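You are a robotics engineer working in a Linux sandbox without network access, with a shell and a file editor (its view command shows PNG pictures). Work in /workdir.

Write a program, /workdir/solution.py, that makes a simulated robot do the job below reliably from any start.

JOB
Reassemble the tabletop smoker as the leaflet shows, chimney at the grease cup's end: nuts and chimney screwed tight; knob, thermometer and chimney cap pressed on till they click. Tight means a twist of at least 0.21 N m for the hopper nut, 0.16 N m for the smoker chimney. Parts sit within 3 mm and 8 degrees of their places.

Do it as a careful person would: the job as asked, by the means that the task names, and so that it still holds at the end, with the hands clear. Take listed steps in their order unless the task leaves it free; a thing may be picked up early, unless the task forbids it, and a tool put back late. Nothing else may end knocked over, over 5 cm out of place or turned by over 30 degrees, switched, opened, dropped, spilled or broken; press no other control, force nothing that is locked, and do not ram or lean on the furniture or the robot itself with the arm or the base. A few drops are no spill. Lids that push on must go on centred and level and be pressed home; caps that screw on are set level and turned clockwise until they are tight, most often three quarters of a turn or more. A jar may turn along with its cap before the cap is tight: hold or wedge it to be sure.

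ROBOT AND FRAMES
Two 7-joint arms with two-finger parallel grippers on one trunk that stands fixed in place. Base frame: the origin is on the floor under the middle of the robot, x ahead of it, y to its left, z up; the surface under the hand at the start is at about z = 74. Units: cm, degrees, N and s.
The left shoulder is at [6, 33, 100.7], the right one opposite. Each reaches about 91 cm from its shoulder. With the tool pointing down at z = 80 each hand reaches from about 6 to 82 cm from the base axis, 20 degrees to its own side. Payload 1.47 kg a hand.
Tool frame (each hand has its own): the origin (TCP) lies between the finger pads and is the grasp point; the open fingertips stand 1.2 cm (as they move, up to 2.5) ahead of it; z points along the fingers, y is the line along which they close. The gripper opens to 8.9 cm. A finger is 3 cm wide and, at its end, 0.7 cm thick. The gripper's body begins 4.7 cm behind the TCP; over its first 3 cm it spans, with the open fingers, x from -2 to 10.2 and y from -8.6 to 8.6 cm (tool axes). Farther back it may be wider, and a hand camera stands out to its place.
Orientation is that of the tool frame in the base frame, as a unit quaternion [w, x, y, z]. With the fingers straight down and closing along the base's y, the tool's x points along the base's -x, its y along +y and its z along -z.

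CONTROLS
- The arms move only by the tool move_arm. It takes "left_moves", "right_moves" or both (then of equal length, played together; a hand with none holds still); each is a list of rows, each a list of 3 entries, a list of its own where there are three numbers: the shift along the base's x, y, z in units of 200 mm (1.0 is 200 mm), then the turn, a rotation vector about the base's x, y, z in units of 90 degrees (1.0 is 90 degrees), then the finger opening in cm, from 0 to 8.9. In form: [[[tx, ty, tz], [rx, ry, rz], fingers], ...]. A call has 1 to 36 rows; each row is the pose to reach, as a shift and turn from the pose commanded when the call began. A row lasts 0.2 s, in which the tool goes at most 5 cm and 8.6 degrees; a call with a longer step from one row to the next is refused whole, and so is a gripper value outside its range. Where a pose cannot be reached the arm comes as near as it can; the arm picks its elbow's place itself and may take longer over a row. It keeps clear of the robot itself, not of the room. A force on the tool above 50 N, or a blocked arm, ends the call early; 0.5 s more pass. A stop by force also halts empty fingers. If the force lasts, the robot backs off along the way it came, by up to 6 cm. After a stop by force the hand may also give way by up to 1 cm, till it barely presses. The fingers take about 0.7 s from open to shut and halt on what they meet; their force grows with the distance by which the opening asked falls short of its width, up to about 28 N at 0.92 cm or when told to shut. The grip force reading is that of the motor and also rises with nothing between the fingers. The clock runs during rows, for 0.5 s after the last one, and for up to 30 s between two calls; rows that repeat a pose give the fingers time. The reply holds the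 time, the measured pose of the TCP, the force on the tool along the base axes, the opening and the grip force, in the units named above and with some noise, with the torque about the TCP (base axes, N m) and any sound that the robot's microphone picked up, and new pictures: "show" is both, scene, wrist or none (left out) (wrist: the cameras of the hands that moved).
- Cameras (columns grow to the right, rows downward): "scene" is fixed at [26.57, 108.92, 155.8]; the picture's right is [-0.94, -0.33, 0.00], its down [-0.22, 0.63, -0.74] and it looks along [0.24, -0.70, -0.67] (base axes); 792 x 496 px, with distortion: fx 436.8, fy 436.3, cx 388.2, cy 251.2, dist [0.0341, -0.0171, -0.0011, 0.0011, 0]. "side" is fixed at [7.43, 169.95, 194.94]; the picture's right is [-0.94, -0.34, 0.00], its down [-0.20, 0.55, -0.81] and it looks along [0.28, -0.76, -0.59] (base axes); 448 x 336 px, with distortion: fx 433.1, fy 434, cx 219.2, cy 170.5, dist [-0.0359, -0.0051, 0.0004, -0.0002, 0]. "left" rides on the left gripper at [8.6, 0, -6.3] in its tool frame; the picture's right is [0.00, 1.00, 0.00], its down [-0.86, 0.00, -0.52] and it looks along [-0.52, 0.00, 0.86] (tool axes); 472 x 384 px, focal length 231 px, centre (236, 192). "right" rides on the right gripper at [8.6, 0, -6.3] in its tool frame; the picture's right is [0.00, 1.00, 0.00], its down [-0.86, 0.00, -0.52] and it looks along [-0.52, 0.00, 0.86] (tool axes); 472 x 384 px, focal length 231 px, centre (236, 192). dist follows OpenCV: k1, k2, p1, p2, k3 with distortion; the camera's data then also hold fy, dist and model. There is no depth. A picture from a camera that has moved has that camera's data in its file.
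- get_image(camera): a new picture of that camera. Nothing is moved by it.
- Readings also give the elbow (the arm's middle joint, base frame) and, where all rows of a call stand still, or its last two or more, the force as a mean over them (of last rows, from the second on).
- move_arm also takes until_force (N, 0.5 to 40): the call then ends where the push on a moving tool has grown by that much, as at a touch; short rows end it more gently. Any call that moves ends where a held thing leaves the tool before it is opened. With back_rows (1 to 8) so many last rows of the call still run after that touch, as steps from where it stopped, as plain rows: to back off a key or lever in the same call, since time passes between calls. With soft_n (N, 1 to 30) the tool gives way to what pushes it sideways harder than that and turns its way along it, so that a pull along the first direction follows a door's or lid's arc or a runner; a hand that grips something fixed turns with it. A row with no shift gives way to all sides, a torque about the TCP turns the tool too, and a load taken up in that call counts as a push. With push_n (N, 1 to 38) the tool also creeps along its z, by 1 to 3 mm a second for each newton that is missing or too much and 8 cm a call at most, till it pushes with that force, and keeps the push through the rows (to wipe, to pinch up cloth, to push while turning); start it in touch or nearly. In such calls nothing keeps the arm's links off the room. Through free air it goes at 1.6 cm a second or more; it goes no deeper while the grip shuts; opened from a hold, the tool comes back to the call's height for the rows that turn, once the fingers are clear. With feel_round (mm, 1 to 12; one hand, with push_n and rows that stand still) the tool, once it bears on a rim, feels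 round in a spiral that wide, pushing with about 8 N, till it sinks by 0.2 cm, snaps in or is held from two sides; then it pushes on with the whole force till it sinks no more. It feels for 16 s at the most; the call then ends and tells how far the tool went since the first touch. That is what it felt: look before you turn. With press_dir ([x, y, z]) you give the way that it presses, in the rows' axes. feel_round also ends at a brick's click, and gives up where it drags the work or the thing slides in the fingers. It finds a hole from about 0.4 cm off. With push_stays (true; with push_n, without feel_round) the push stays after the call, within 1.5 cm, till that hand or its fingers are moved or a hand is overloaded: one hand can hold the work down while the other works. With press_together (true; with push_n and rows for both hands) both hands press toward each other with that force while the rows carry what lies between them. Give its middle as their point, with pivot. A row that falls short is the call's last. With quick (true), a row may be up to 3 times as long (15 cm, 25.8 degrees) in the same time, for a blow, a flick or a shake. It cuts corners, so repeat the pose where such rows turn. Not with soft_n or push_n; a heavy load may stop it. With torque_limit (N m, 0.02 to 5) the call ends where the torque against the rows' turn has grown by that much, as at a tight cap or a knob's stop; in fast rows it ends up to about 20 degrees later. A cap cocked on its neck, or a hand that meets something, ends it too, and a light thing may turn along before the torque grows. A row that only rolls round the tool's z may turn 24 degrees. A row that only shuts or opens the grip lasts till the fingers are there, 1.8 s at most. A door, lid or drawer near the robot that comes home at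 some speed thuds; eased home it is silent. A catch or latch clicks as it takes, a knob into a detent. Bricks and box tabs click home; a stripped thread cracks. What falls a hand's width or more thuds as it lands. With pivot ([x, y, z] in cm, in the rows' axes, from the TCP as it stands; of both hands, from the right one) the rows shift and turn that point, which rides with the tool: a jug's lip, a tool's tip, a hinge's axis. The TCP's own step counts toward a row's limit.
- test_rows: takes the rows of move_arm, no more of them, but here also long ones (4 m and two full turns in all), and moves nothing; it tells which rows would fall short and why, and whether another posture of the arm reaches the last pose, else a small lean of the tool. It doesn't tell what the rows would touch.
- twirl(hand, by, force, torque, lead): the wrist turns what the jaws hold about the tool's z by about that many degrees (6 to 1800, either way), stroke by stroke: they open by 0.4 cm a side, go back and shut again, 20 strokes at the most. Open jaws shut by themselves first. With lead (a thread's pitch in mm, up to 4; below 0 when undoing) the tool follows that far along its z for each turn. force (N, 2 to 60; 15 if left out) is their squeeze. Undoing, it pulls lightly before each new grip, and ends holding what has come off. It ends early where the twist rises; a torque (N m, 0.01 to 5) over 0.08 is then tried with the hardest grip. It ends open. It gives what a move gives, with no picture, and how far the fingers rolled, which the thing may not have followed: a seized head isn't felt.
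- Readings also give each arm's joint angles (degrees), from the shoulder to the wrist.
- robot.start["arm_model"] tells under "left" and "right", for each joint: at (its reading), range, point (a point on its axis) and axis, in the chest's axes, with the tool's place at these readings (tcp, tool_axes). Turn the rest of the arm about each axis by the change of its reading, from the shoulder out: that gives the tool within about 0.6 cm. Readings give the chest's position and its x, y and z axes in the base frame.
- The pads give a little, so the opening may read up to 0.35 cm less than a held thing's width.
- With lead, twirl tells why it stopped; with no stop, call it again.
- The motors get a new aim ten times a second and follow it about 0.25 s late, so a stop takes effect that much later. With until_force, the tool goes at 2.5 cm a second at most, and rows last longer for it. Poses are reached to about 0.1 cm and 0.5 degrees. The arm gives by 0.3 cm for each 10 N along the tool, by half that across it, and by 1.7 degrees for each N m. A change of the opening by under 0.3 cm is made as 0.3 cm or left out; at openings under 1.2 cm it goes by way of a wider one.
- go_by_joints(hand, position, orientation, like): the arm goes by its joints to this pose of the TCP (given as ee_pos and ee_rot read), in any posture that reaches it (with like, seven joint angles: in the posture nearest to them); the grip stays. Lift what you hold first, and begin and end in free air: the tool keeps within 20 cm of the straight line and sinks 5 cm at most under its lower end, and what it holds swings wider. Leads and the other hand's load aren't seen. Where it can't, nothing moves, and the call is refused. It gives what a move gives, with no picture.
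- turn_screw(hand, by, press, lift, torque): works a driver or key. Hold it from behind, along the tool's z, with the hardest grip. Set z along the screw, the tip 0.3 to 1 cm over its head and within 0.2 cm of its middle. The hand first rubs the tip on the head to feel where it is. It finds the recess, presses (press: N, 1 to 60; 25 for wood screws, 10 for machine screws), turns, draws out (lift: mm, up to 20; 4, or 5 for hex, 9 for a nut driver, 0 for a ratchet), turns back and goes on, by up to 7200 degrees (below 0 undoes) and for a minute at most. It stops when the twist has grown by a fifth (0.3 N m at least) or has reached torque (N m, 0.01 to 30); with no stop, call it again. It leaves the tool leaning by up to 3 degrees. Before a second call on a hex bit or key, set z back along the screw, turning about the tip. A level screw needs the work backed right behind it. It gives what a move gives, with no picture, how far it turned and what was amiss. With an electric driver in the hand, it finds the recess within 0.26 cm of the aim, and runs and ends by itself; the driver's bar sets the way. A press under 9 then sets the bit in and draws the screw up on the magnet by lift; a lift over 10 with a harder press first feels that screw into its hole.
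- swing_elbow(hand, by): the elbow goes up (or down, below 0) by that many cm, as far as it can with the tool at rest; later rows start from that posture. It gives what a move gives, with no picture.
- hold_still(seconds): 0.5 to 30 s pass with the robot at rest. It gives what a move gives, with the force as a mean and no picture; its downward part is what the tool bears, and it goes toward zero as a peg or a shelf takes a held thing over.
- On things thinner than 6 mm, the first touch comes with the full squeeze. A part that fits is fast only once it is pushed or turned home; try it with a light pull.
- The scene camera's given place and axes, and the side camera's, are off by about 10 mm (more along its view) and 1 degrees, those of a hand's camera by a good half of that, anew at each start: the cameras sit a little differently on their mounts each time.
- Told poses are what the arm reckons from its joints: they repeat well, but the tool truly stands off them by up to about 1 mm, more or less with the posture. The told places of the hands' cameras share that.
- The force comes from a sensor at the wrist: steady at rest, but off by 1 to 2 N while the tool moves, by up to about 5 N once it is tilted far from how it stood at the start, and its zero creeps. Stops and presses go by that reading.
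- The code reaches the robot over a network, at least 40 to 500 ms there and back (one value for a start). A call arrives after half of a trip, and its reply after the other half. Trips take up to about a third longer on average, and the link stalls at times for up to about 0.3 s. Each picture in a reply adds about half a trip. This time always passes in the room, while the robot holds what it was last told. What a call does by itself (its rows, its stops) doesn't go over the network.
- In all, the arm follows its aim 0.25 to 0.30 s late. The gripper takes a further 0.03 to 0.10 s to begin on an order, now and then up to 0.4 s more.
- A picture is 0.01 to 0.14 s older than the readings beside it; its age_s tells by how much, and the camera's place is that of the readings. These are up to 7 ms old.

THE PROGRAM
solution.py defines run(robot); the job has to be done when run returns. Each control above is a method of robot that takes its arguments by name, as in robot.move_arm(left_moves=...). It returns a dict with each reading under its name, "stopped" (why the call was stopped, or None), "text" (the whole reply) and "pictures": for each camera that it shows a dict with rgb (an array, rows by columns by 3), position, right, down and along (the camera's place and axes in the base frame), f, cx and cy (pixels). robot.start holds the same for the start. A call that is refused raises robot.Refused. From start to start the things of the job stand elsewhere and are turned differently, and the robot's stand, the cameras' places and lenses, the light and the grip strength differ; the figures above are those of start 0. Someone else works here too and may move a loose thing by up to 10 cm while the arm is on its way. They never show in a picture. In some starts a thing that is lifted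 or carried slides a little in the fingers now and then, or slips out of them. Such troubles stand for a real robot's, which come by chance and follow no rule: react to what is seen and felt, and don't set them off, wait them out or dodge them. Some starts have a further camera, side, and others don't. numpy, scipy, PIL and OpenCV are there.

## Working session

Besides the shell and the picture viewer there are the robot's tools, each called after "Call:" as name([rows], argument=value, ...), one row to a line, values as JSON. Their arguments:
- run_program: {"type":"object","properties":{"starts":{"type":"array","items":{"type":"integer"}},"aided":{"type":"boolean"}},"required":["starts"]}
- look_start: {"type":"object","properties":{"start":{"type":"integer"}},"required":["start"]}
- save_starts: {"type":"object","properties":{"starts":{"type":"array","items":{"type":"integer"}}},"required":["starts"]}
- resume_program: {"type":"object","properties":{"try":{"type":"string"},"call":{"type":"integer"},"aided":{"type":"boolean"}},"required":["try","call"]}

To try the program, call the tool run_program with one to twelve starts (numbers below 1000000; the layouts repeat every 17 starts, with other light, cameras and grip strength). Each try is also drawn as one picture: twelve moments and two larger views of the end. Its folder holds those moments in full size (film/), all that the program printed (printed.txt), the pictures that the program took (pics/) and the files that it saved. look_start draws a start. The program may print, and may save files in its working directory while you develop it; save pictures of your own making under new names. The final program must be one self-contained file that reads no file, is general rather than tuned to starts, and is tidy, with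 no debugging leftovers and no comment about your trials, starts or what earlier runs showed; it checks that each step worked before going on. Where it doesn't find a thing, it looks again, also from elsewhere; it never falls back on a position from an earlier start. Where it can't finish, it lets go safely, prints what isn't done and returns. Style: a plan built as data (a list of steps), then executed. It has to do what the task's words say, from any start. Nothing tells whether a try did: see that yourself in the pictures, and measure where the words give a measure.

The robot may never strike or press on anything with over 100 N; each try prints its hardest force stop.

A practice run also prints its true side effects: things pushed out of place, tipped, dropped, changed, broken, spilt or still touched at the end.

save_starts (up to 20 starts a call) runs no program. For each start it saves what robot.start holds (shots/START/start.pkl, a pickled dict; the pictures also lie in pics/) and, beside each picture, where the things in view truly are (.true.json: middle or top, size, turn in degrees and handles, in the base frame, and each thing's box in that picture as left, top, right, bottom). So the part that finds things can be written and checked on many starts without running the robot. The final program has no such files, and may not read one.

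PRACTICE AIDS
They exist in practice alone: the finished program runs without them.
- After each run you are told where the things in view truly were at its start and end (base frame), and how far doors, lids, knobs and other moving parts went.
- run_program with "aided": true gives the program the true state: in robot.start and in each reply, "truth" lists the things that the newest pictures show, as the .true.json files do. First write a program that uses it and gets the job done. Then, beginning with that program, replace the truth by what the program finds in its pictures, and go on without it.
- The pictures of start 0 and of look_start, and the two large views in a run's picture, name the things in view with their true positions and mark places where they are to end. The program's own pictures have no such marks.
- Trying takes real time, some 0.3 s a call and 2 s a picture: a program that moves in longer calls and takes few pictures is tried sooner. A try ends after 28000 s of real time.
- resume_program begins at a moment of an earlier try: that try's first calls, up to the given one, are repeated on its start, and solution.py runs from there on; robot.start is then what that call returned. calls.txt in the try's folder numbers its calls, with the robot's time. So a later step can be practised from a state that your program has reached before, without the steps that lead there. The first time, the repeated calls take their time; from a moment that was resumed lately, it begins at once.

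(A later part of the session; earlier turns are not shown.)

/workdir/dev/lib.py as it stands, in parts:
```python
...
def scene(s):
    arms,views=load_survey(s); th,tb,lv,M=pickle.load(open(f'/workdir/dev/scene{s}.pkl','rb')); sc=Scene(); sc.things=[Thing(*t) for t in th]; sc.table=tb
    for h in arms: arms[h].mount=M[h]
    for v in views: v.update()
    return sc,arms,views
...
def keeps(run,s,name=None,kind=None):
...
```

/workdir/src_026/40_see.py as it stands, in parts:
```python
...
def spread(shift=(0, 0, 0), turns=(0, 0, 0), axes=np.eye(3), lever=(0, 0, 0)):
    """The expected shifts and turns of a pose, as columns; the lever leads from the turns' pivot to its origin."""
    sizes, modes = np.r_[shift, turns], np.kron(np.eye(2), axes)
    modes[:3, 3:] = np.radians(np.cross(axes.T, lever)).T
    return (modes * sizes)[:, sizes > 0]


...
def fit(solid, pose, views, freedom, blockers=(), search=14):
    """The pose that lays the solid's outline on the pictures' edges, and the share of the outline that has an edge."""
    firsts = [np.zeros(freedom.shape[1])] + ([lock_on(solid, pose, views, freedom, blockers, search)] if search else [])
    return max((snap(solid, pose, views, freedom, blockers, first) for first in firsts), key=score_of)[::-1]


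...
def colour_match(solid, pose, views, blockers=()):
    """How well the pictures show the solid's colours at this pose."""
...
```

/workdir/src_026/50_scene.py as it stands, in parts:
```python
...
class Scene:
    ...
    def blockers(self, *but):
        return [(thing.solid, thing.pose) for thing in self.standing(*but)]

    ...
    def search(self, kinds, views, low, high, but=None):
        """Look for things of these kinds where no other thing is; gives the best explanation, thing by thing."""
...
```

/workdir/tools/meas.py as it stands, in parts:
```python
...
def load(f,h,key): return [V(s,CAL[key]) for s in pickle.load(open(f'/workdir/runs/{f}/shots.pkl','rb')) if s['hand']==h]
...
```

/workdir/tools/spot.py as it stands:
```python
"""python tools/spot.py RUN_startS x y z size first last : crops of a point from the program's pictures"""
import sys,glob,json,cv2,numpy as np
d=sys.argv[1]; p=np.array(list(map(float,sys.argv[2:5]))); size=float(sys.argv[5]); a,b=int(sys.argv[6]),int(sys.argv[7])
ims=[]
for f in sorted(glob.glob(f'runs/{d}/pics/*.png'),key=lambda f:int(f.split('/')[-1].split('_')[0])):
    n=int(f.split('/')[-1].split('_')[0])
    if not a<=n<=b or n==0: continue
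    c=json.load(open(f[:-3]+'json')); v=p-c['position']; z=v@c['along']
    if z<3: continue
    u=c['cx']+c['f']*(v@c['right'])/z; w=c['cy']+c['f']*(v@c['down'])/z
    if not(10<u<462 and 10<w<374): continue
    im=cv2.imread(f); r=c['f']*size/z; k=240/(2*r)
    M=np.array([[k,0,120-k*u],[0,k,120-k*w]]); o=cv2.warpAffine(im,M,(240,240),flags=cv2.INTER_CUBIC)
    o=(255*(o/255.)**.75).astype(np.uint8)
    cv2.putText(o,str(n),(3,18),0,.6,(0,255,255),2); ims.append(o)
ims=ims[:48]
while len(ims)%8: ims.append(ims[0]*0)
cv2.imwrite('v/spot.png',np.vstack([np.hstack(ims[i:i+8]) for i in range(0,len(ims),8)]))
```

View /workdir/v/spot.png

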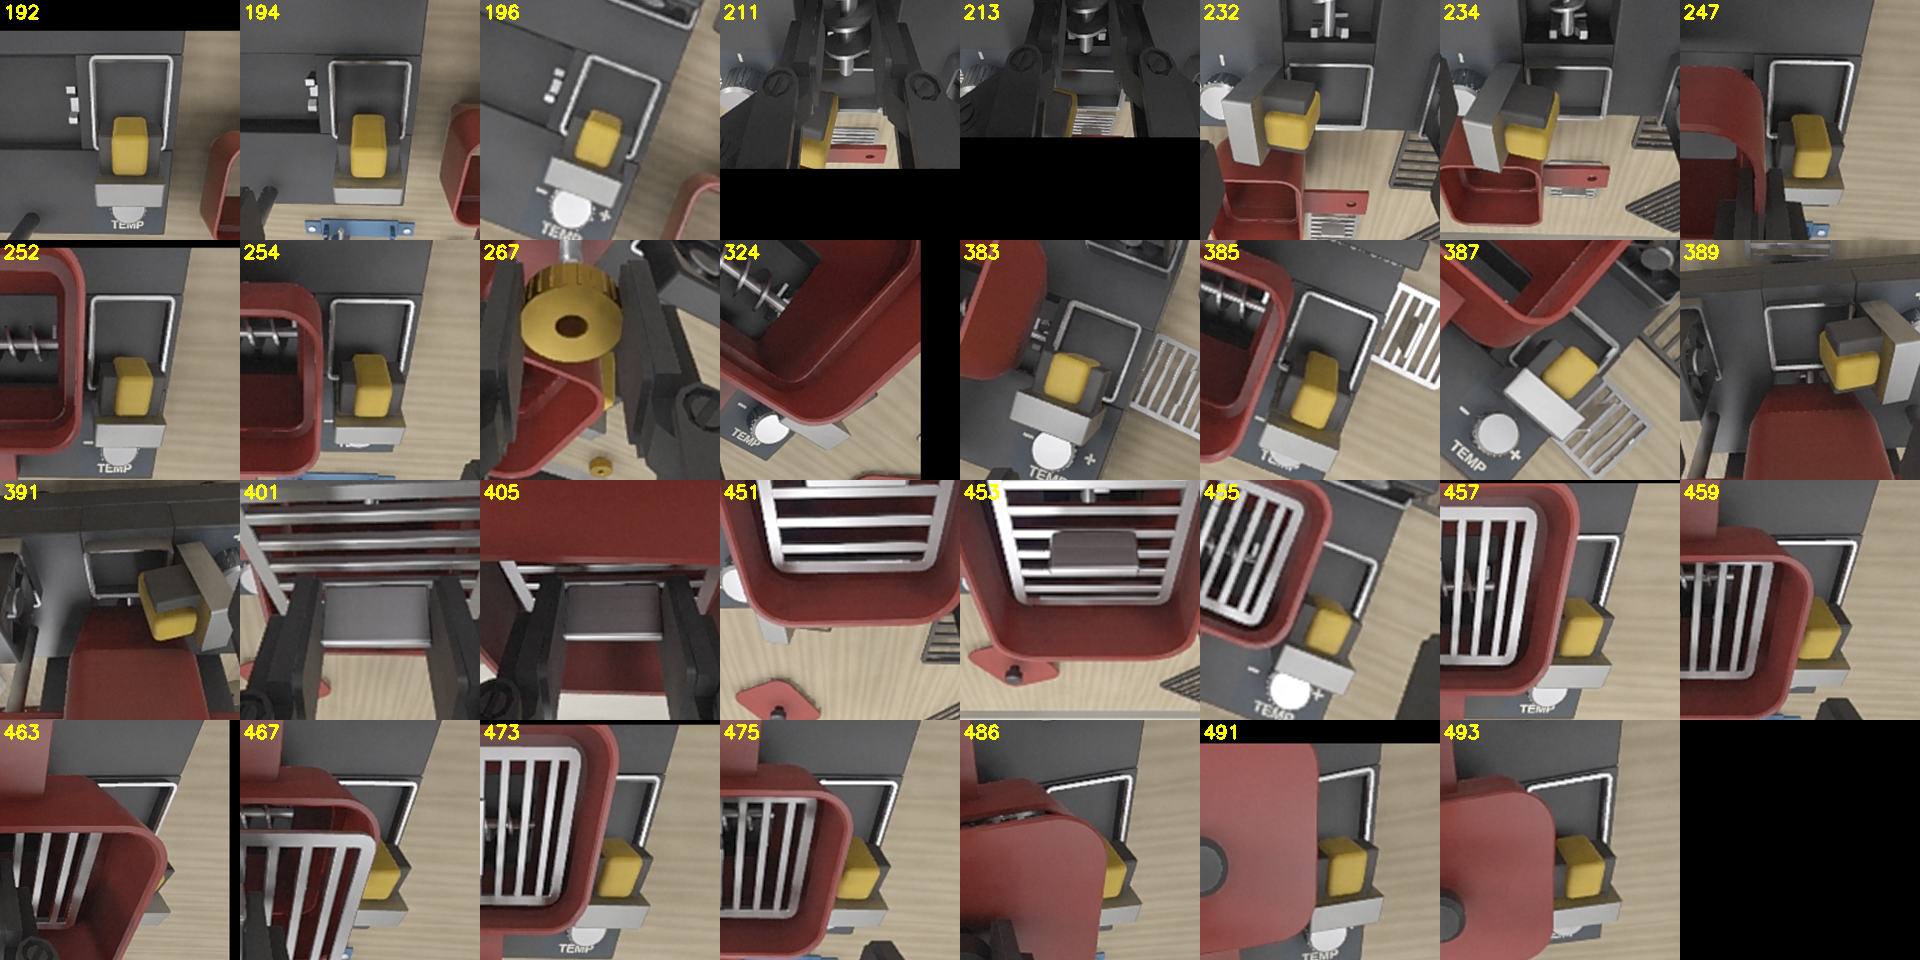

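```bash
cd /workdir && sed -n 145,200p runs/026_start127/calls.txt | cut -c1-200 | paste - - - ; python - <<'E'
import cv2,numpy as np
ims=[]
for n in (145,148,152,157,161,192,194,196):
    im=cv2.imread(f'runs/026_start127/pics/{n}_right.png'); im=(255*(im/255.)**.75).astype(np.uint8); cv2.putText(im,str(n),(3,22),0,.8,(0,255,255),2); ims.append(im)
cv2.imwrite('v/m.png',np.vstack([np.hstack(ims[:4]),np.hstack(ims[4:])]))
E
```

```text
145 322.5 s move_arm	146 323.8 s move_arm	147 324.9 s move_arm
148 327.0 s move_arm	149 328.3 s move_arm	150 329.4 s move_arm
151 331.6 s move_arm	152 332.9 s move_arm	153 334.0 s move_arm
154 336.1 s move_arm	155 337.4 s move_arm	156 338.6 s move_arm
157 341.6 s move_arm	158 343.0 s move_arm	159 344.5 s move_arm
160 346.3 s move_arm	161 347.4 s move_arm	162 348.7 s move_arm
163 349.8 s move_arm	164 352.5 s move_arm	165 354.4 s move_arm
166 357.9 s move_arm	167 359.5 s swing_elbow	168 361.4 s move_arm
169 362.7 s move_arm	170 363.8 s move_arm	171 375.6 s move_arm
172 379.1 s move_arm	173 380.4 s move_arm	174 381.5 s move_arm
175 383.5 s move_arm	176 388.4 s move_arm	177 392.1 s move_arm
178 393.2 s move_arm	179 397.8 s move_arm	180 398.9 s move_arm
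181 401.1 s move_arm	182 402.2 s move_arm	183 404.4 s move_arm
184 405.7 s move_arm	185 406.8 s move_arm	186 409.0 s move_arm
187 410.3 s move_arm	188 411.4 s move_arm	189 413.6 s move_arm
190 415.0 s move_arm	191 416.1 s move_arm	192 420.4 s move_arm
193 421.9 s move_arm	194 423.4 s move_arm	195 424.4 s move_arm
196 425.9 s move_arm	197 427.0 s move_arm	198 428.3 s move_arm
199 429.4 s move_arm	200 433.0 s move_arm	
```

View /workdir/v/m.png

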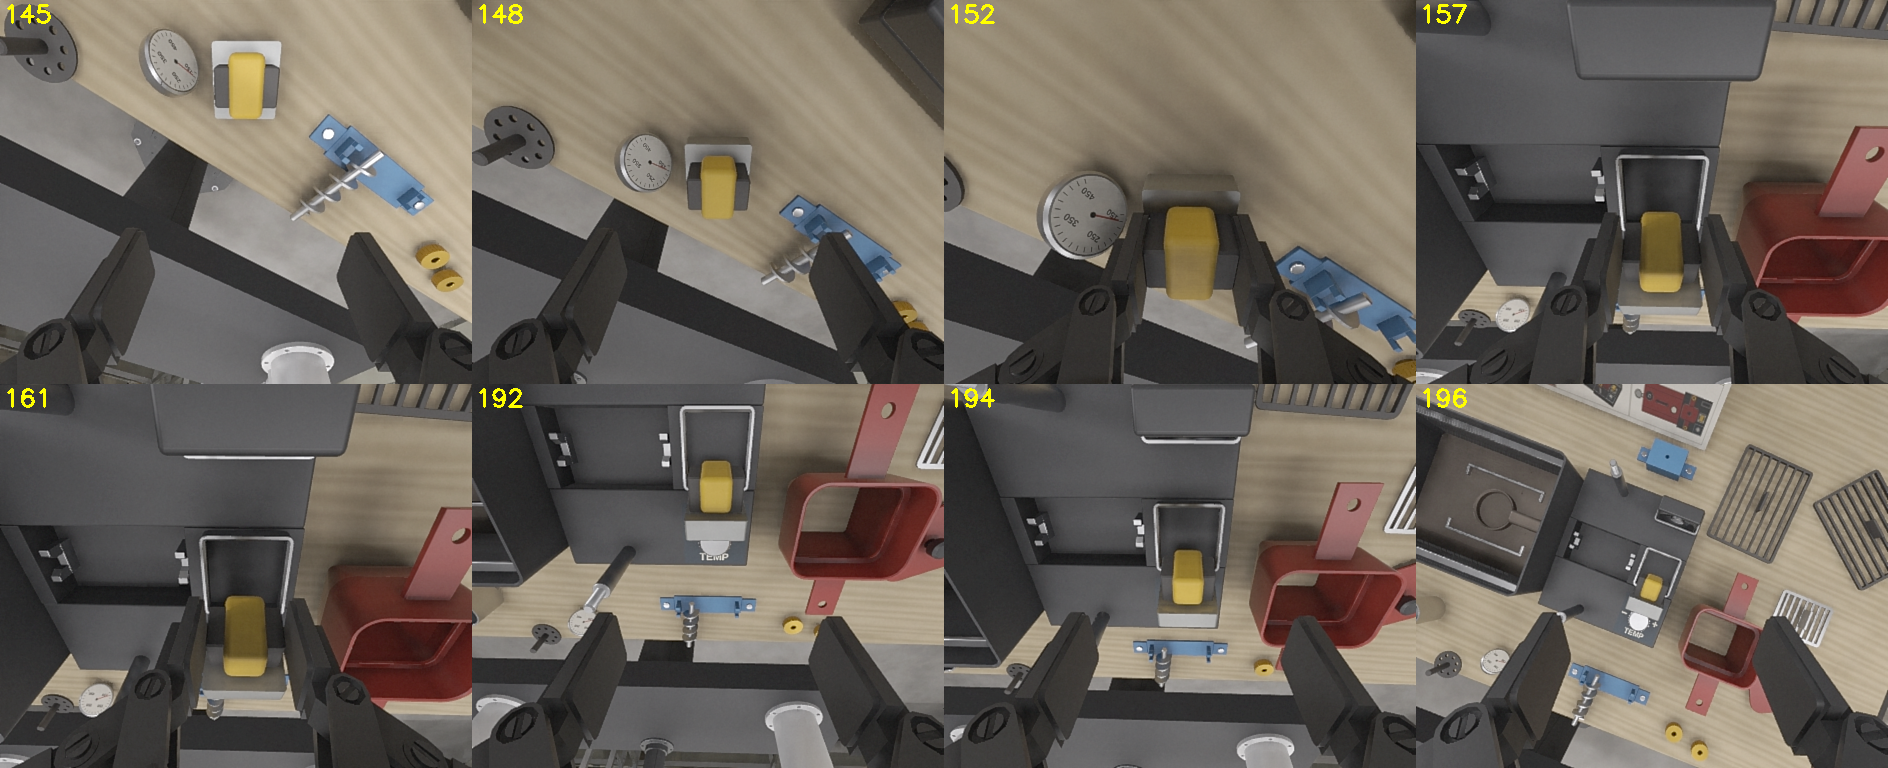

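```bash
cd /workdir && ls runs/026_start126/pics | grep png | tr '\n' ' ' | sed 's/.png//g'; echo; python tools/spot.py 026_start126 55 -5.5 89 13 200 1100
```

```text
000_left 000_right 000_scene 000_side 006_left 009_left 011_left 014_left 016_left 019_left 021_left 024_left 028_left 032_right 034_right 037_right 039_right 042_right 044_right 047_right 049_right 053_right 056_right 058_right 063_right 068_right 071_right 086_left 089_left 093_left 099_left 1003_left 1006_left 1012_left 1014_left 1018_left 1023_left 1025_left 1028_left 1030_left 1032_left 1036_left 1040_left 106_left 1070_left 1072_left 1076_left 1080_left 1083_left 108_left 111_left 113_left 118_left 123_left 128_left 131_left 134_right 137_right 142_right 146_right 155_right 157_right 159_right 161_right 166_right 170_right 176_right 178_right 181_right 183_right 188_right 192_right 240_right 242_right 246_right 250_right 746_right 749_right 753_right 757_right 762_right 764_right 766_right 768_right 772_right 775_right 782_right 784_right 787_left 789_left 793_left 797_left 803_left 805_left 807_left 809_left 814_left 818_left 824_left 826_left 829_right 831_right 835_right 839_right 846_right 848_right 851_left 853_left 857_left 862_left 864_left 880_left 882_left 886_left 888_left 892_left 897_left 903_left 905_left 908_right 910_right 914_right 918_right 925_right 927_right 929_right 931_right 935_right 939_right 944_right 946_right 950_left 952_left 956_left 961_left 967_left 969_left 971_left 973_left 977_left 981_left 984_left 996_left 998_left 
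```

View /workdir/v/spot.png

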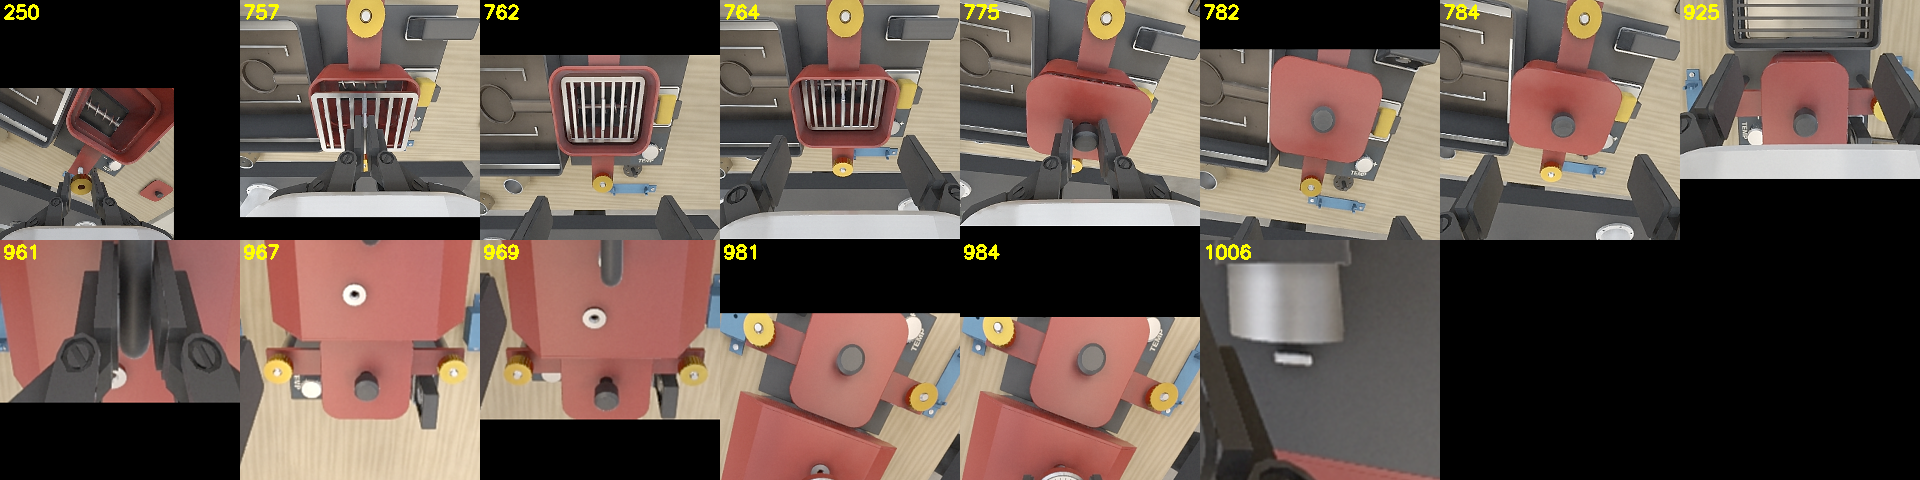

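View /workdir/runs/026_start126/film.png

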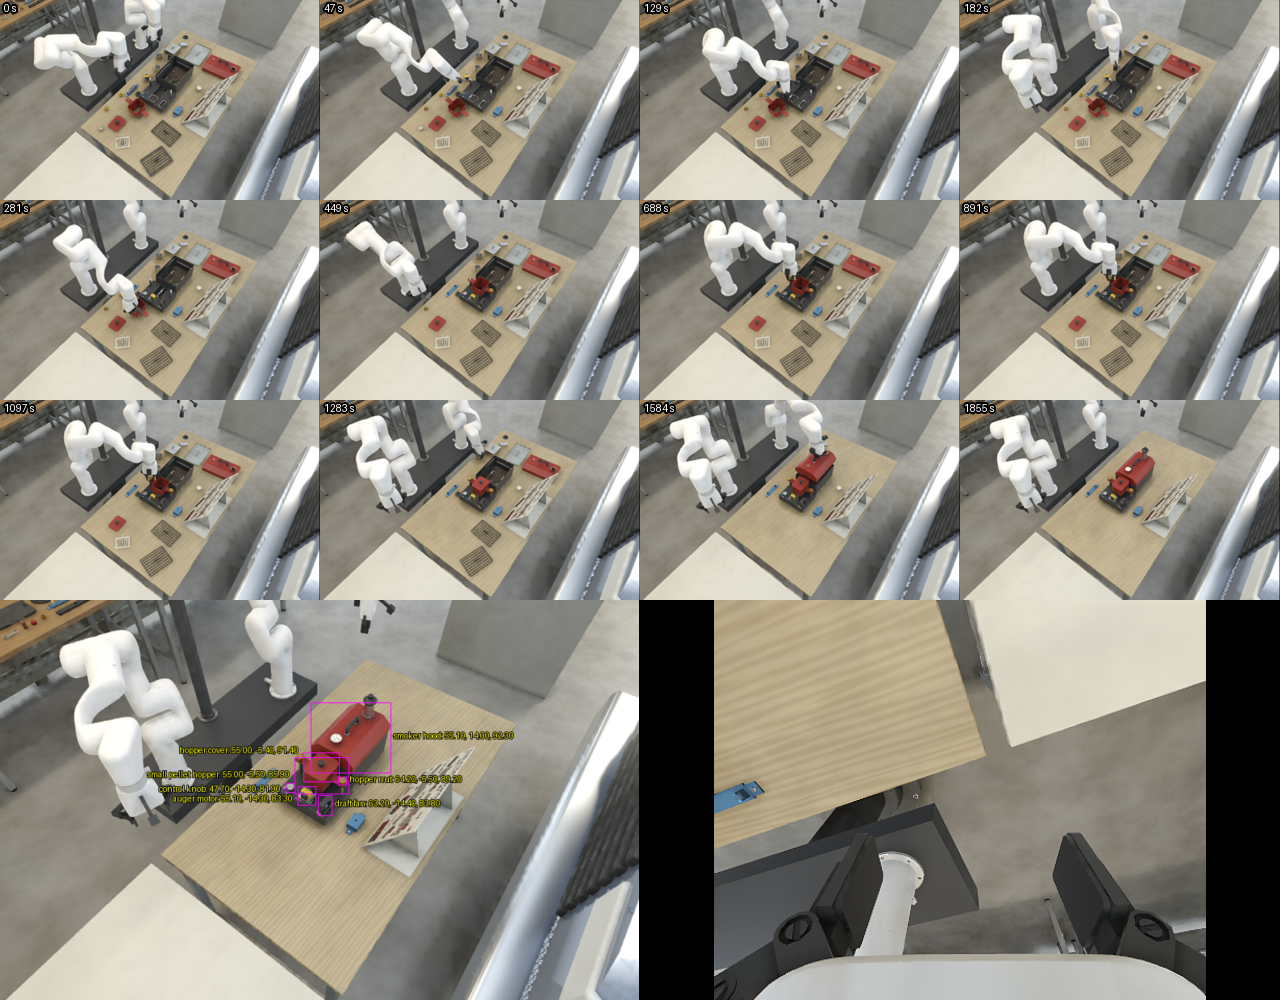

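```bash
cd /workdir && cat dev/log.py dev/lib.py && ls runs/023_start91 | head -20 && python - <<'E'
import glob,re,collections,numpy as np
S=collections.defaultdict(list)
for f in glob.glob('runs/02[2345]_start*/log.txt')+glob.glob('runs/019_start*/log.txt'):
    for l in open(f):
        m=re.search(r'CHECK (\w+) ([\d.]+)',l)
        if m: S[m[1]].append(float(m[2]))
for k,v in S.items():
    v=np.sort(v); print(k,len(v),'median',np.median(v),'low',v[v<0.46])
E
```

```text
# ---- development only
import pickle as _pk, time as _time, sys as _sys
class _Log:
    def __init__(s,r):
        s._r=r; s.start=r.start; s.Refused=r.Refused; s._f=open('log.pkl','wb'); s._t=open('log.txt','w'); s._n=0; s._dump('start',{},r.start); s._t0=_time.time()
    def _dump(s,name,k,d):
        e=dict(d); e['pictures']={c:{**p,'rgb':cv2.imencode('.png',p['rgb'])[1]} for c,p in d.get('pictures',{}).items() if s._n<0}
        _pk.dump((name,k,e),s._f); s._f.flush()
    def note(s,*a):
        s._t.write('# '+' '.join(str(x) for x in a)+'\n'); s._t.flush()
        if a[0]=='TROUBLE' and not isinstance(a[1],Trouble):
            import traceback; s._t.write('# CRASH '+traceback.format_exc()[-1500:]); print('CRASH',traceback.format_exc()[-600:])
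    def keep(s,name,job,thing=None,views=(),host=None):
        T=job.scene.things
        _pk.dump(('keep',name,dict(n=s._n,things=[(t.kind,t.pose,t.seated) for t in T],thing=T.index(thing) if thing in T else None,host=T.index(host) if host in T else None,hold=thing.hold if thing is not None and thing.grip is not None else None,flags=[(t.lost,t.askew,t.holder and t.holder.side) for t in T],
          table=job.scene.table,level=job.scene.level,arms={a.side:(a.mount,a.wood) for a in job.arms},views=[(v.arm.side,v.tool,v.gap,v.told,v.focal,v.centre,cv2.imencode('.png',v.rgb)[1]) for v in views])),s._f); s._f.flush()
    def __getattr__(s,name):
        def call(**k):
            s._n+=1
            try: d=getattr(s._r,name)(**k)
            except s.Refused as e:
                s._t.write(f'{s._n} {name} REFUSED {e}\n'); _pk.dump((name,k,str(e)),s._f); raise
            s._dump(name,k,d)
            h=k.get('hand') or k.get('camera') or ('left' if 'left_moves' in k else 'right' if 'right_moves' in k else '')
            o='right' if h=='left' else 'left' if h else 'zzz'
            txt=' | '.join(l.replace(h+'_','') for l in d['text'].split('\n') if not l.startswith((o+'_',o+' joints','chest',h+' joints',h+'_elbow',h+'_ee_rot')))
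            kk={a:(len(b) if a.endswith('moves') else b) for a,b in k.items()}
            s._t.write(f'{s._n} [{_time.time()-s._t0:.0f}] {name} {kk} {txt}\n'); s._t.flush()
            return d
        return call
_run=run
def run(robot):
    global LOG
    LOG=_Log(robot); c=_time.process_time()
    np.set_printoptions(suppress=True,linewidth=200)
    try: _run(LOG)
    finally: print('real %.0f cpu %.0f'%(_time.time()-LOG._t0,_time.process_time()-c))
import glob,time,pickle
for f in sorted(glob.glob('/workdir/src/[0-8]*.py')): exec(compile(open(f).read(),f,'exec'))
from tools.logs import read,decode
def survey(s):
    return sorted(glob.glob(f'/workdir/runs/01[2-9]_start{s}')+glob.glob(f'/workdir/runs/0[2-9]?_start{s}'))[:1] or glob.glob(f'/workdir/runs/009_start{s}') + glob.glob(f'/workdir/runs/01[01]_start{s}')
class LOG:
    notes=[]; loud=False
    def note(*a):
        LOG.notes.append(a)
        if LOG.loud: print(*a)
    def keep(*a): pass
np.set_printoptions(suppress=True,linewidth=200)
from tools.mont import mont as _mont
def mont(ims,cols,out="v/a.png",scale=1.0): _mont(ims,cols,out,scale)
import json
def truth(s):
    out={}
    for f in glob.glob(f'/workdir/shots/{s%17}/pics/*.true.json'):
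        for o in json.load(open(f))['things']: out[(o['name'],tuple(o['centre']))]=o
    return list(out.values())
KIND={'pellet auger':'auger','auger motor':'motor','draft fan':'fan','small pellet hopper':'hopper','hopper guard':'guard','hopper cover':'cover','fire pot':'pot','burn plate':'plate','heat baffle':'baffle','small drip pan':'pan','half grate':'grate','grease cup':'cup','smoker hood':'hood','control knob':'knob','hopper nut':'nut'}
class FakeRobot:
    def __init__(s,d): s.start=d
def load_survey(s,path=None):
    L=read(path or survey(s)[0]); rb=FakeRobot(L[0][2]); arms={h:Arm(rb,h) for h in('left','right')}; views=[]
    for n,k,d in L:
        if n=='keep': break
        for h in arms:
            if h in d['pictures']: arms[h].read(decode(d)); views.append(View(arms[h]))
    try: M=pickle.load(open('/workdir/dev/mounts.pkl','rb'))
    except: M={}
    for h,a in arms.items():
        vs=[v for v in views if v.arm is a]
        a.mount=mount_from_features(vs)
        for v in vs: v.update()
        a.wood=wood_tone(vs)
    return arms,views
def draw(v,things,z=1,box=None,gamma=.75,sp=None):
    lo,hi=(np.array([0,0]),np.array([472,384])) if box is None else box
    im=cv2.resize((255*(v.rgb[lo[1]:hi[1],lo[0]:hi[0],::-1]/255.)**gamma).astype(np.uint8),None,fx=z,fy=z,interpolation=cv2.INTER_CUBIC)
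    for k,(S,pose) in enumerate(things):
        P,D=S.outline_points(carry(inverse(pose),v.eye),sp or length(v.eye-pose[:3,3])/60/z)
        if not len(P): continue
        P=carry(pose,P); P=P[v.shows(P,[t for j,t in enumerate(things) if j!=k])]
        for p in (v.pixels(P)-lo+.5)*z-.5: cv2.circle(im,tuple(np.round(p).astype(int).tolist()),0,(0,255,0),-1)
    return im
def crop(v,S,pose,size=160,others=()):
    uv=v.pixels(carry(pose,S.vertices)); lo=np.maximum(uv.min(0)-8,0).astype(int); hi=np.minimum(uv.max(0)+8,[472,384]).astype(int)
    if (hi-lo).min()<8: return np.zeros((8,8,3),np.uint8)
    return draw(v,[(S,pose),*others],size/(hi-lo).max(),(lo,hi))
def scene(s):
    arms,views=load_survey(s); th,tb,lv,M=pickle.load(open(f'/workdir/dev/scene{s}.pkl','rb')); sc=Scene(); sc.things=[Thing(*t) for t in th]; sc.table=tb
    for h in arms: arms[h].mount=M[h]
    for v in views: v.update()
    return sc,arms,views
class _A: pass
class Keep: pass
def keeps(run,s,name=None,kind=None):
    out=[]
    for n,k,d in read(glob.glob(f'/workdir/runs/{run}_start{s}*')[0] if not glob.glob(f'/workdir/runs/{run}_start{s}') else f'/workdir/runs/{run}_start{s}'):
        if n!='keep' or (name and k not in name.split(',')): continue
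        if kind and (d['thing'] is None or d['things'][d['thing']][0]!=kind): continue
        K=Keep(); K.name=k; K.n=d['n']; K.s=s; K.hold=d['hold']; sc=K.scene=Scene(); sc.table=d['table']; sc.level=d['level']
        for kd,p,f in d['things']: t=Thing(kd,p); t.seated=f; sc.things.append(t)
        K.thing=None if d['thing'] is None else sc.things[d['thing']]; K.host=None if d['host'] is None else sc.things[d['host']]
        K.arms={}
        for h,(m,w) in d['arms'].items(): a=K.arms[h]=_A(); a.mount=m; a.wood=w; a.side=h
        K.views=[]
        for h,tool,gap,told,f,c,png in d['views']:
            v=View.__new__(View); v.arm=K.arms[h]; v.tool=tool; v.gap=gap; v.told=told; v.focal=f; v.centre=c; v.rgb=cv2.imdecode(png,1); v.update(); K.views.append(v)
        out.append(K)
    return out
def cropb(v,S,pose,size=400,others=(),plain=False,pad=10):
    uv=v.pixels(carry(pose,S.vertices)); lo=np.maximum(uv.min(0)-pad,0).astype(int); hi=np.minimum(uv.max(0)+pad,[472,384]).astype(int)
    if (hi-lo).min()<8: return np.zeros((8,8,3),np.uint8)
    z=size/(hi-lo).max(); im=draw(v,[],z,(lo,hi),gamma=.65)
    if not plain:
        for S2,p2 in [(S,pose),*others]:
            P,_=S2.outline_points(carry(inverse(p2),v.eye),length(v.eye-pose[:3,3])/231*7/z); P=carry(p2,P); P=P[v.shows(P)]
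            for p in (v.pixels(P)-lo+.5)*z-.5: cv2.rectangle(im,tuple(np.floor(p).astype(int).tolist()),tuple((np.floor(p)+1).astype(int).tolist()),(0,255,0),-1)
    return im

def plan_scene(s):
    import os
    rb=FakeRobot(pickle.load(open(f'/workdir/shots/{s%17}/start.pkl','rb'))); arms=[Arm(rb,h) for h in('left','right')]
    th,tb,lv,M=pickle.load(open(f'/workdir/dev/scene{s}.pkl','rb')); sc=Scene(); sc.things=[Thing(*t) for t in th]; sc.table=tb
    return sc,arms
def mkviews(arms,raw):
    out=[]
    for h,tool,gap,told,f,c,png in raw:
        v=View.__new__(View); v.arm=arms[h]; v.tool=tool; v.gap=gap; v.told=told; v.focal=f; v.centre=c; v.rgb=cv2.imdecode(png,1); v.update(); out.append(v)
    return out
_C=[]
def case(i):
    if not _C: _C.extend(pickle.load(open('/workdir/dev/cases.pkl','rb')))
    c=_C[i]; d=c['first']; K=Keep(); K.__dict__.update(c); sc=K.scene=Scene(); sc.table=d['table']; sc.level=d['level']
    for (kd,p,f),(lost,askew,holder) in zip(d['things'],d['flags']): t=Thing(kd,p.copy()); t.seated=f; t.lost=lost; t.askew=askew; sc.things.append(t)
    K.thing=sc.things[c['thing']]; K.arms={}
    for h,(m,w) in d['arms'].items(): a=K.arms[h]=_A(); a.mount=m; a.wood=w; a.side=h
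    K.views=mkviews(K.arms,c['pool']); K.takes=[mkviews(K.arms,t) for t in c['takes']]
    K.true=None if not c['truth'] else min(c['truth'],key=lambda t:length(np.array(t[0][:2])-K.thing.middle[:2]))
    return K
def around(v,p,r=5,size=190):
    c=v.pixels(np.array([p],float))[0]; h=r*v.focal/length(v.eye-p); M=np.array([[size/2/h,0,size/2-c[0]*size/2/h],[0,size/2/h,size/2-c[1]*size/2/h]])
    return cv2.warpAffine((255*(v.rgb[...,::-1]/255.)**.75).astype(np.uint8),M,(size,size),flags=cv2.INTER_CUBIC)
def first_keep(run,s):
    f=open(f'/workdir/runs/{run}_start{s}/log.pkl','rb')
    while 1:
        n,k,d=pickle.load(f)
        if n=='keep': break
    K=Keep(); sc=K.scene=Scene(); sc.table=d['table']; sc.level=d['level']
    for kd,p,fl in d['things']: sc.things.append(Thing(kd,p))
    K.arms={}
    for h,(m,w) in d['arms'].items(): a=K.arms[h]=_A(); a.mount=m; a.wood=w; a.side=h
    K.views=mkviews(K.arms,d['views'])
    return K
def some_keeps(run,s,name,kind,count):
    f=open(f'/workdir/runs/{run}_start{s}/log.pkl','rb'); out=[]
    while len(out)<count:
        try: n,k,d=pickle.load(f)
        except EOFError: break
        if n!='keep' or k not in name.split(',') or (kind and (d['thing'] is None or d['things'][d['thing']][0]!=kind)): continue
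        K=Keep(); K.n=d['n']; sc=K.scene=Scene(); sc.table=d['table']; sc.level=d['level']
        for (kd,p,fl),(lost,askew,holder) in zip(d['things'],d['flags']): t=Thing(kd,p); t.seated=fl; t.lost=lost; t.askew=askew; sc.things.append(t)
        K.thing=None if d['thing'] is None else sc.things[d['thing']]; K.arms={}
        for h,(m,w) in d['arms'].items(): a=K.arms[h]=_A(); a.mount=m; a.wood=w; a.side=h
        K.views=mkviews(K.arms,d['views']); out.append(K)
    return out
def case2(name):
    c=pickle.load(open(f'/tmp/c2/{name}.pkl','rb')); d=c['first']; K=Keep(); K.__dict__.update(c); sc=K.scene=Scene(); sc.table=d['table']; sc.level=d['level']
    K.arms={}
    for h,(m,w) in d['arms'].items(): a=K.arms[h]=_A(); a.mount=m; a.wood=w; a.side=h
    K.old=mkviews(K.arms,c['survey']['views']); K.old_things=[Thing(k,p) for k,p,_ in c['survey']['things']]
    for (kd,p,f),(lost,askew,holder) in zip(d['things'],d['flags']): t=Thing(kd,p.copy()); t.seated=f; t.lost=lost; t.askew=askew; t.views=K.old; sc.things.append(t)
    K.thing=sc.things[c['thing']]
    K.stages=[(p,mkviews(K.arms,v)) for p,v in c['stages']]; K.takes=[(p,mkviews(K.arms,v)) for p,v in c['takes']]
    K.gripped=c.get('gripped')
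    return K
calls.txt
film
film.png
log.pkl
log.txt
pics
printed.txt
solution.py
fan 60 median 0.59 low [0.   0.   0.   0.   0.   0.13 0.17 0.17 0.18 0.19 0.21 0.23 0.29 0.35
 0.41 0.42 0.43 0.45]
motor 61 median 0.55 low [0.   0.19 0.2  0.21 0.22 0.22 0.23 0.23 0.24 0.24 0.24 0.24 0.25 0.29
 0.44 0.45]
auger 51 median 0.51 low [0.06 0.38 0.42 0.43 0.43 0.44 0.44 0.44 0.45]
hopper 47 median 0.62 low [0.06 0.41]
guard 54 median 0.645 low [0.   0.   0.08 0.12]
cover 52 median 0.7 low [0.   0.   0.28 0.31]
cup 54 median 0.605 low [0.   0.1  0.12 0.13 0.14 0.17 0.17 0.19 0.21 0.23 0.3 ]
pot 58 median 0.555 low [0.11 0.16 0.17 0.17 0.18 0.18 0.18 0.19 0.19 0.2  0.2  0.21 0.24 0.26
 0.28 0.44]
plate 81 median 0.36 low [0.11 0.11 0.11 0.11 0.12 0.12 0.12 0.12 0.12 0.13 0.13 0.13 0.13 0.13
 0.13 0.14 0.14 0.14 0.15 0.16 0.17 0.17 0.17 0.18 0.31 0.33 0.33 0.33
 0.34 0.34 0.34 0.34 0.34 0.35 0.35 0.35 0.35 0.35 0.35 0.36 0.36 0.37
 0.38 0.38 0.39 0.39 0.42 0.42 0.43 0.44 0.44 0.44 0.44 0.45]
baffle 48 median 0.705 low [0.   0.16 0.17 0.17 0.2  0.25 0.3  0.38]
pan 55 median 0.61 low [0.   0.43]
grate 98 median 0.62 low [0.   0.   0.   0.   0.   0.   0.09 0.1  0.23]
hood 54 median 0.69 low [0.09 0.09 0.11 0.12 0.12 0.12 0.12 0.12 0.13 0.14 0.26 0.36 0.39 0.39]
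```

```bash
cd /workdir && export OMP_NUM_THREADS=1 OPENBLAS_NUM_THREADS=1 && cat > dev/z1.py <<'E'
from dev.lib import *
import sys,collections
R=collections.defaultdict(list)
for s in sys.argv[1:]:
    last={}
    for K in keeps('023',s,'grip,seat'):
        t=K.thing; v=K.views[0]; pose=v.tool@K.hold; bl=K.scene.blockers(t)
        fr=spread((.06,.06,.1))
        for _ in range(2): pose,e=fit(t.solid,pose,[v],fr,bl)
        c=colour_match(t.solid,pose,[v],bl)
        if K.name=='grip': last[t.kind]=(e,c)
        else: R[t.kind].append((*last[t.kind],e,c))
pickle.dump(dict(R),open(f'/tmp/z1_{sys.argv[1]}.pkl','wb'))
E
(python -m dev.z1 91 92 93 94 96 97 & python -m dev.z1 98 99 100 101 102 103; wait); python - <<'E'
import pickle,numpy as np
np.set_printoptions(precision=2,suppress=True,linewidth=220)
A,B=(pickle.load(open(f'/tmp/z1_{k}.pkl','rb')) for k in (91,98))
for k in A:
    a=np.array(A[k]+B[k]); print(k,'e',np.sort(a[:,2])[:5],'ratio',np.sort(a[:,2]/a[:,0])[:5],'c',np.sort(a[:,3])[:4],'cr',np.sort(a[:,3]/a[:,1])[:4],'both',np.sort(a[:,2]*a[:,3]/a[:,0]/a[:,1])[:4])
E
```

```text
knob e [0.67 0.67 0.68 0.68 0.69] ratio [0.9  0.97 1.03 1.04 1.04] c [0.7  0.7  0.71 0.72] cr [0.94 0.98 0.98 0.99] both [0.94 1.02 1.05 1.05]
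fan e [0.48 0.55 0.58 0.6  0.67] ratio [0.69 0.71 0.84 0.84 0.85] c [0.83 0.84 0.84 0.86] cr [0.97 0.98 0.98 0.99] both [0.69 0.7  0.83 0.84]
motor e [0.49 0.54 0.56 0.58 0.58] ratio [0.92 1.06 1.08 1.09 1.15] c [0.68 0.68 0.72 0.73] cr [0.98 1.   1.   1.05] both [0.92 1.07 1.13 1.14]
auger e [0.4  0.43 0.46 0.46 0.56] ratio [0.98 0.99 1.04 1.05 1.07] c [0.51 0.55 0.57 0.57] cr [0.78 0.8  0.8  0.82] both [0.79 0.85 0.91 0.94]
hopper e [0.45 0.5  0.5  0.51 0.51] ratio [0.8  0.85 0.86 0.89 0.91] c [0.91 0.92 0.92 0.92] cr [1.   1.   1.01 1.01] both [0.84 0.87 0.87 0.9 ]
nut e [0.56 0.64 0.66 0.7  0.7 ] ratio [0.86 0.88 0.9  0.9  0.9 ] c [0.65 0.66 0.68 0.68] cr [0.72 0.72 0.74 0.76] both [0.66 0.7  0.7  0.75]
guard e [0.6  0.61 0.62 0.65 0.67] ratio [0.93 0.94 0.95 0.95 0.98] c [0.59 0.59 0.61 0.62] cr [0.79 0.84 0.84 0.85] both [0.79 0.8  0.83 0.86]
cover e [0.64 0.66 0.67 0.69 0.71] ratio [0.95 0.95 0.96 0.96 0.99] c [0.9 0.9 0.9 0.9] cr [0.98 0.99 0.99 0.99] both [0.95 0.96 0.96 0.97]
cup e [0.46 0.61 0.62 0.65 0.66] ratio [0.97 1.   1.03 1.06 1.18] c [0.46 0.47 0.47 0.47] cr [0.97 0.98 1.   1.  ] both [1.03 1.09 1.18 1.18]
pot e [0.49 0.5  0.53 0.57 0.59] ratio [1.03 1.08 1.12 1.12 1.14] c [0.53 0.59 0.61 0.62] cr [1.02 1.05 1.05 1.07] both [1.12 1.2  1.2  1.23]
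plate e [0.43 0.45 0.47 0.47 0.54] ratio [0.62 0.7  0.72 0.76 0.77] c [0.88 0.88 0.89 0.9 ] cr [0.98 0.99 1.   1.  ] both [0.63 0.71 0.74 0.76]
baffle e [0.53 0.54 0.56 0.58 0.58] ratio [0.88 0.92 0.99 1.   1.  ] c [0.81 0.81 0.83 0.84] cr [0.98 1.03 1.03 1.05] both [0.97 1.02 1.03 1.03]
pan e [0.59 0.59 0.63 0.64 0.66] ratio [0.96 0.97 0.97 0.98 0.98] c [0.82 0.83 0.83 0.84] cr [1.01 1.04 1.04 1.06] both [1.04 1.05 1.06 1.08]
grate e [0.54 0.56 0.57 0.59 0.62] ratio [0.84 0.88 0.92 0.93 0.93] c [0.87 0.87 0.88 0.9 ] cr [0.96 0.98 0.99 0.99] both [0.84 0.9  0.92 0.92]
hood e [0.36 0.45 0.46 0.52 0.53] ratio [0.81 0.81 0.9  0.93 0.93] c [0.82 0.86 0.86 0.87] cr [0.98 0.98 0.99 1.  ] both [0.79 0.81 0.89 0.94]
thermometer e [0.45 0.47 0.53 0.53 0.55] ratio [0.91 0.95 1.   1.   1.03] c [0.3  0.35 0.44 0.5 ] cr [0.82 0.82 1.04 1.04] both [1.   1.12 1.18 1.19]
chimney e [0.52 0.54 0.57 0.61 0.61] ratio [1.03 1.08 1.09 1.1  1.11] c [0.25 0.26 0.27 0.27] cr [0.47 0.51 0.52 0.56] both [0.51 0.62 0.62 0.62]
cap e [0.5  0.51 0.52 0.54 0.56] ratio [0.82 0.84 0.84 0.85 0.86] c [0.81 0.83 0.83 0.84] cr [0.9  0.92 0.92 0.93] both [0.76 0.77 0.78 0.79]
<stdin>:5: RuntimeWarning: divide by zero encountered in divide
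```

```bash
cd /workdir && python - <<'E'
import cv2,numpy as np,glob
fs=sorted(glob.glob('runs/026_start124/pics/*.png'),key=lambda f:int(f.split('/')[-1].split('_')[0]))
fs=[f for f in fs if 125<int(f.split('/')[-1].split('_')[0])<330]
print([f.split('/')[-1][:-4] for f in fs])
ims=[]
for f in fs[:48]:
    im=cv2.resize(cv2.imread(f),(236,192),interpolation=cv2.INTER_AREA); im=(255*(im/255.)**.8).astype(np.uint8); cv2.putText(im,f.split('/')[-1][:5],(3,18),0,.6,(0,255,255),2); ims.append(im)
while len(ims)%8: ims.append(ims[0]*0)
cv2.imwrite('v/m.png',np.vstack([np.hstack(ims[i:i+8]) for i in range(0,len(ims),8)]))
E
```

```text
['150_left', '157_left', '159_left', '161_left', '163_left', '168_left', '172_left', '179_left', '181_left', '185_right', '187_right', '192_right', '197_right', '201_right', '204_right', '207_right', '210_right', '214_right', '216_right', '220_right', '224_right', '232_right', '234_right', '240_right', '242_right', '244_right', '248_right', '251_right', '256_right', '258_right', '260_right', '265_right', '268_right', '273_right', '275_right', '277_right', '280_right', '282_right', '289_right', '291_right', '293_right', '297_right', '300_right', '304_right', '308_right', '316_right', '321_right', '326_right']
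```

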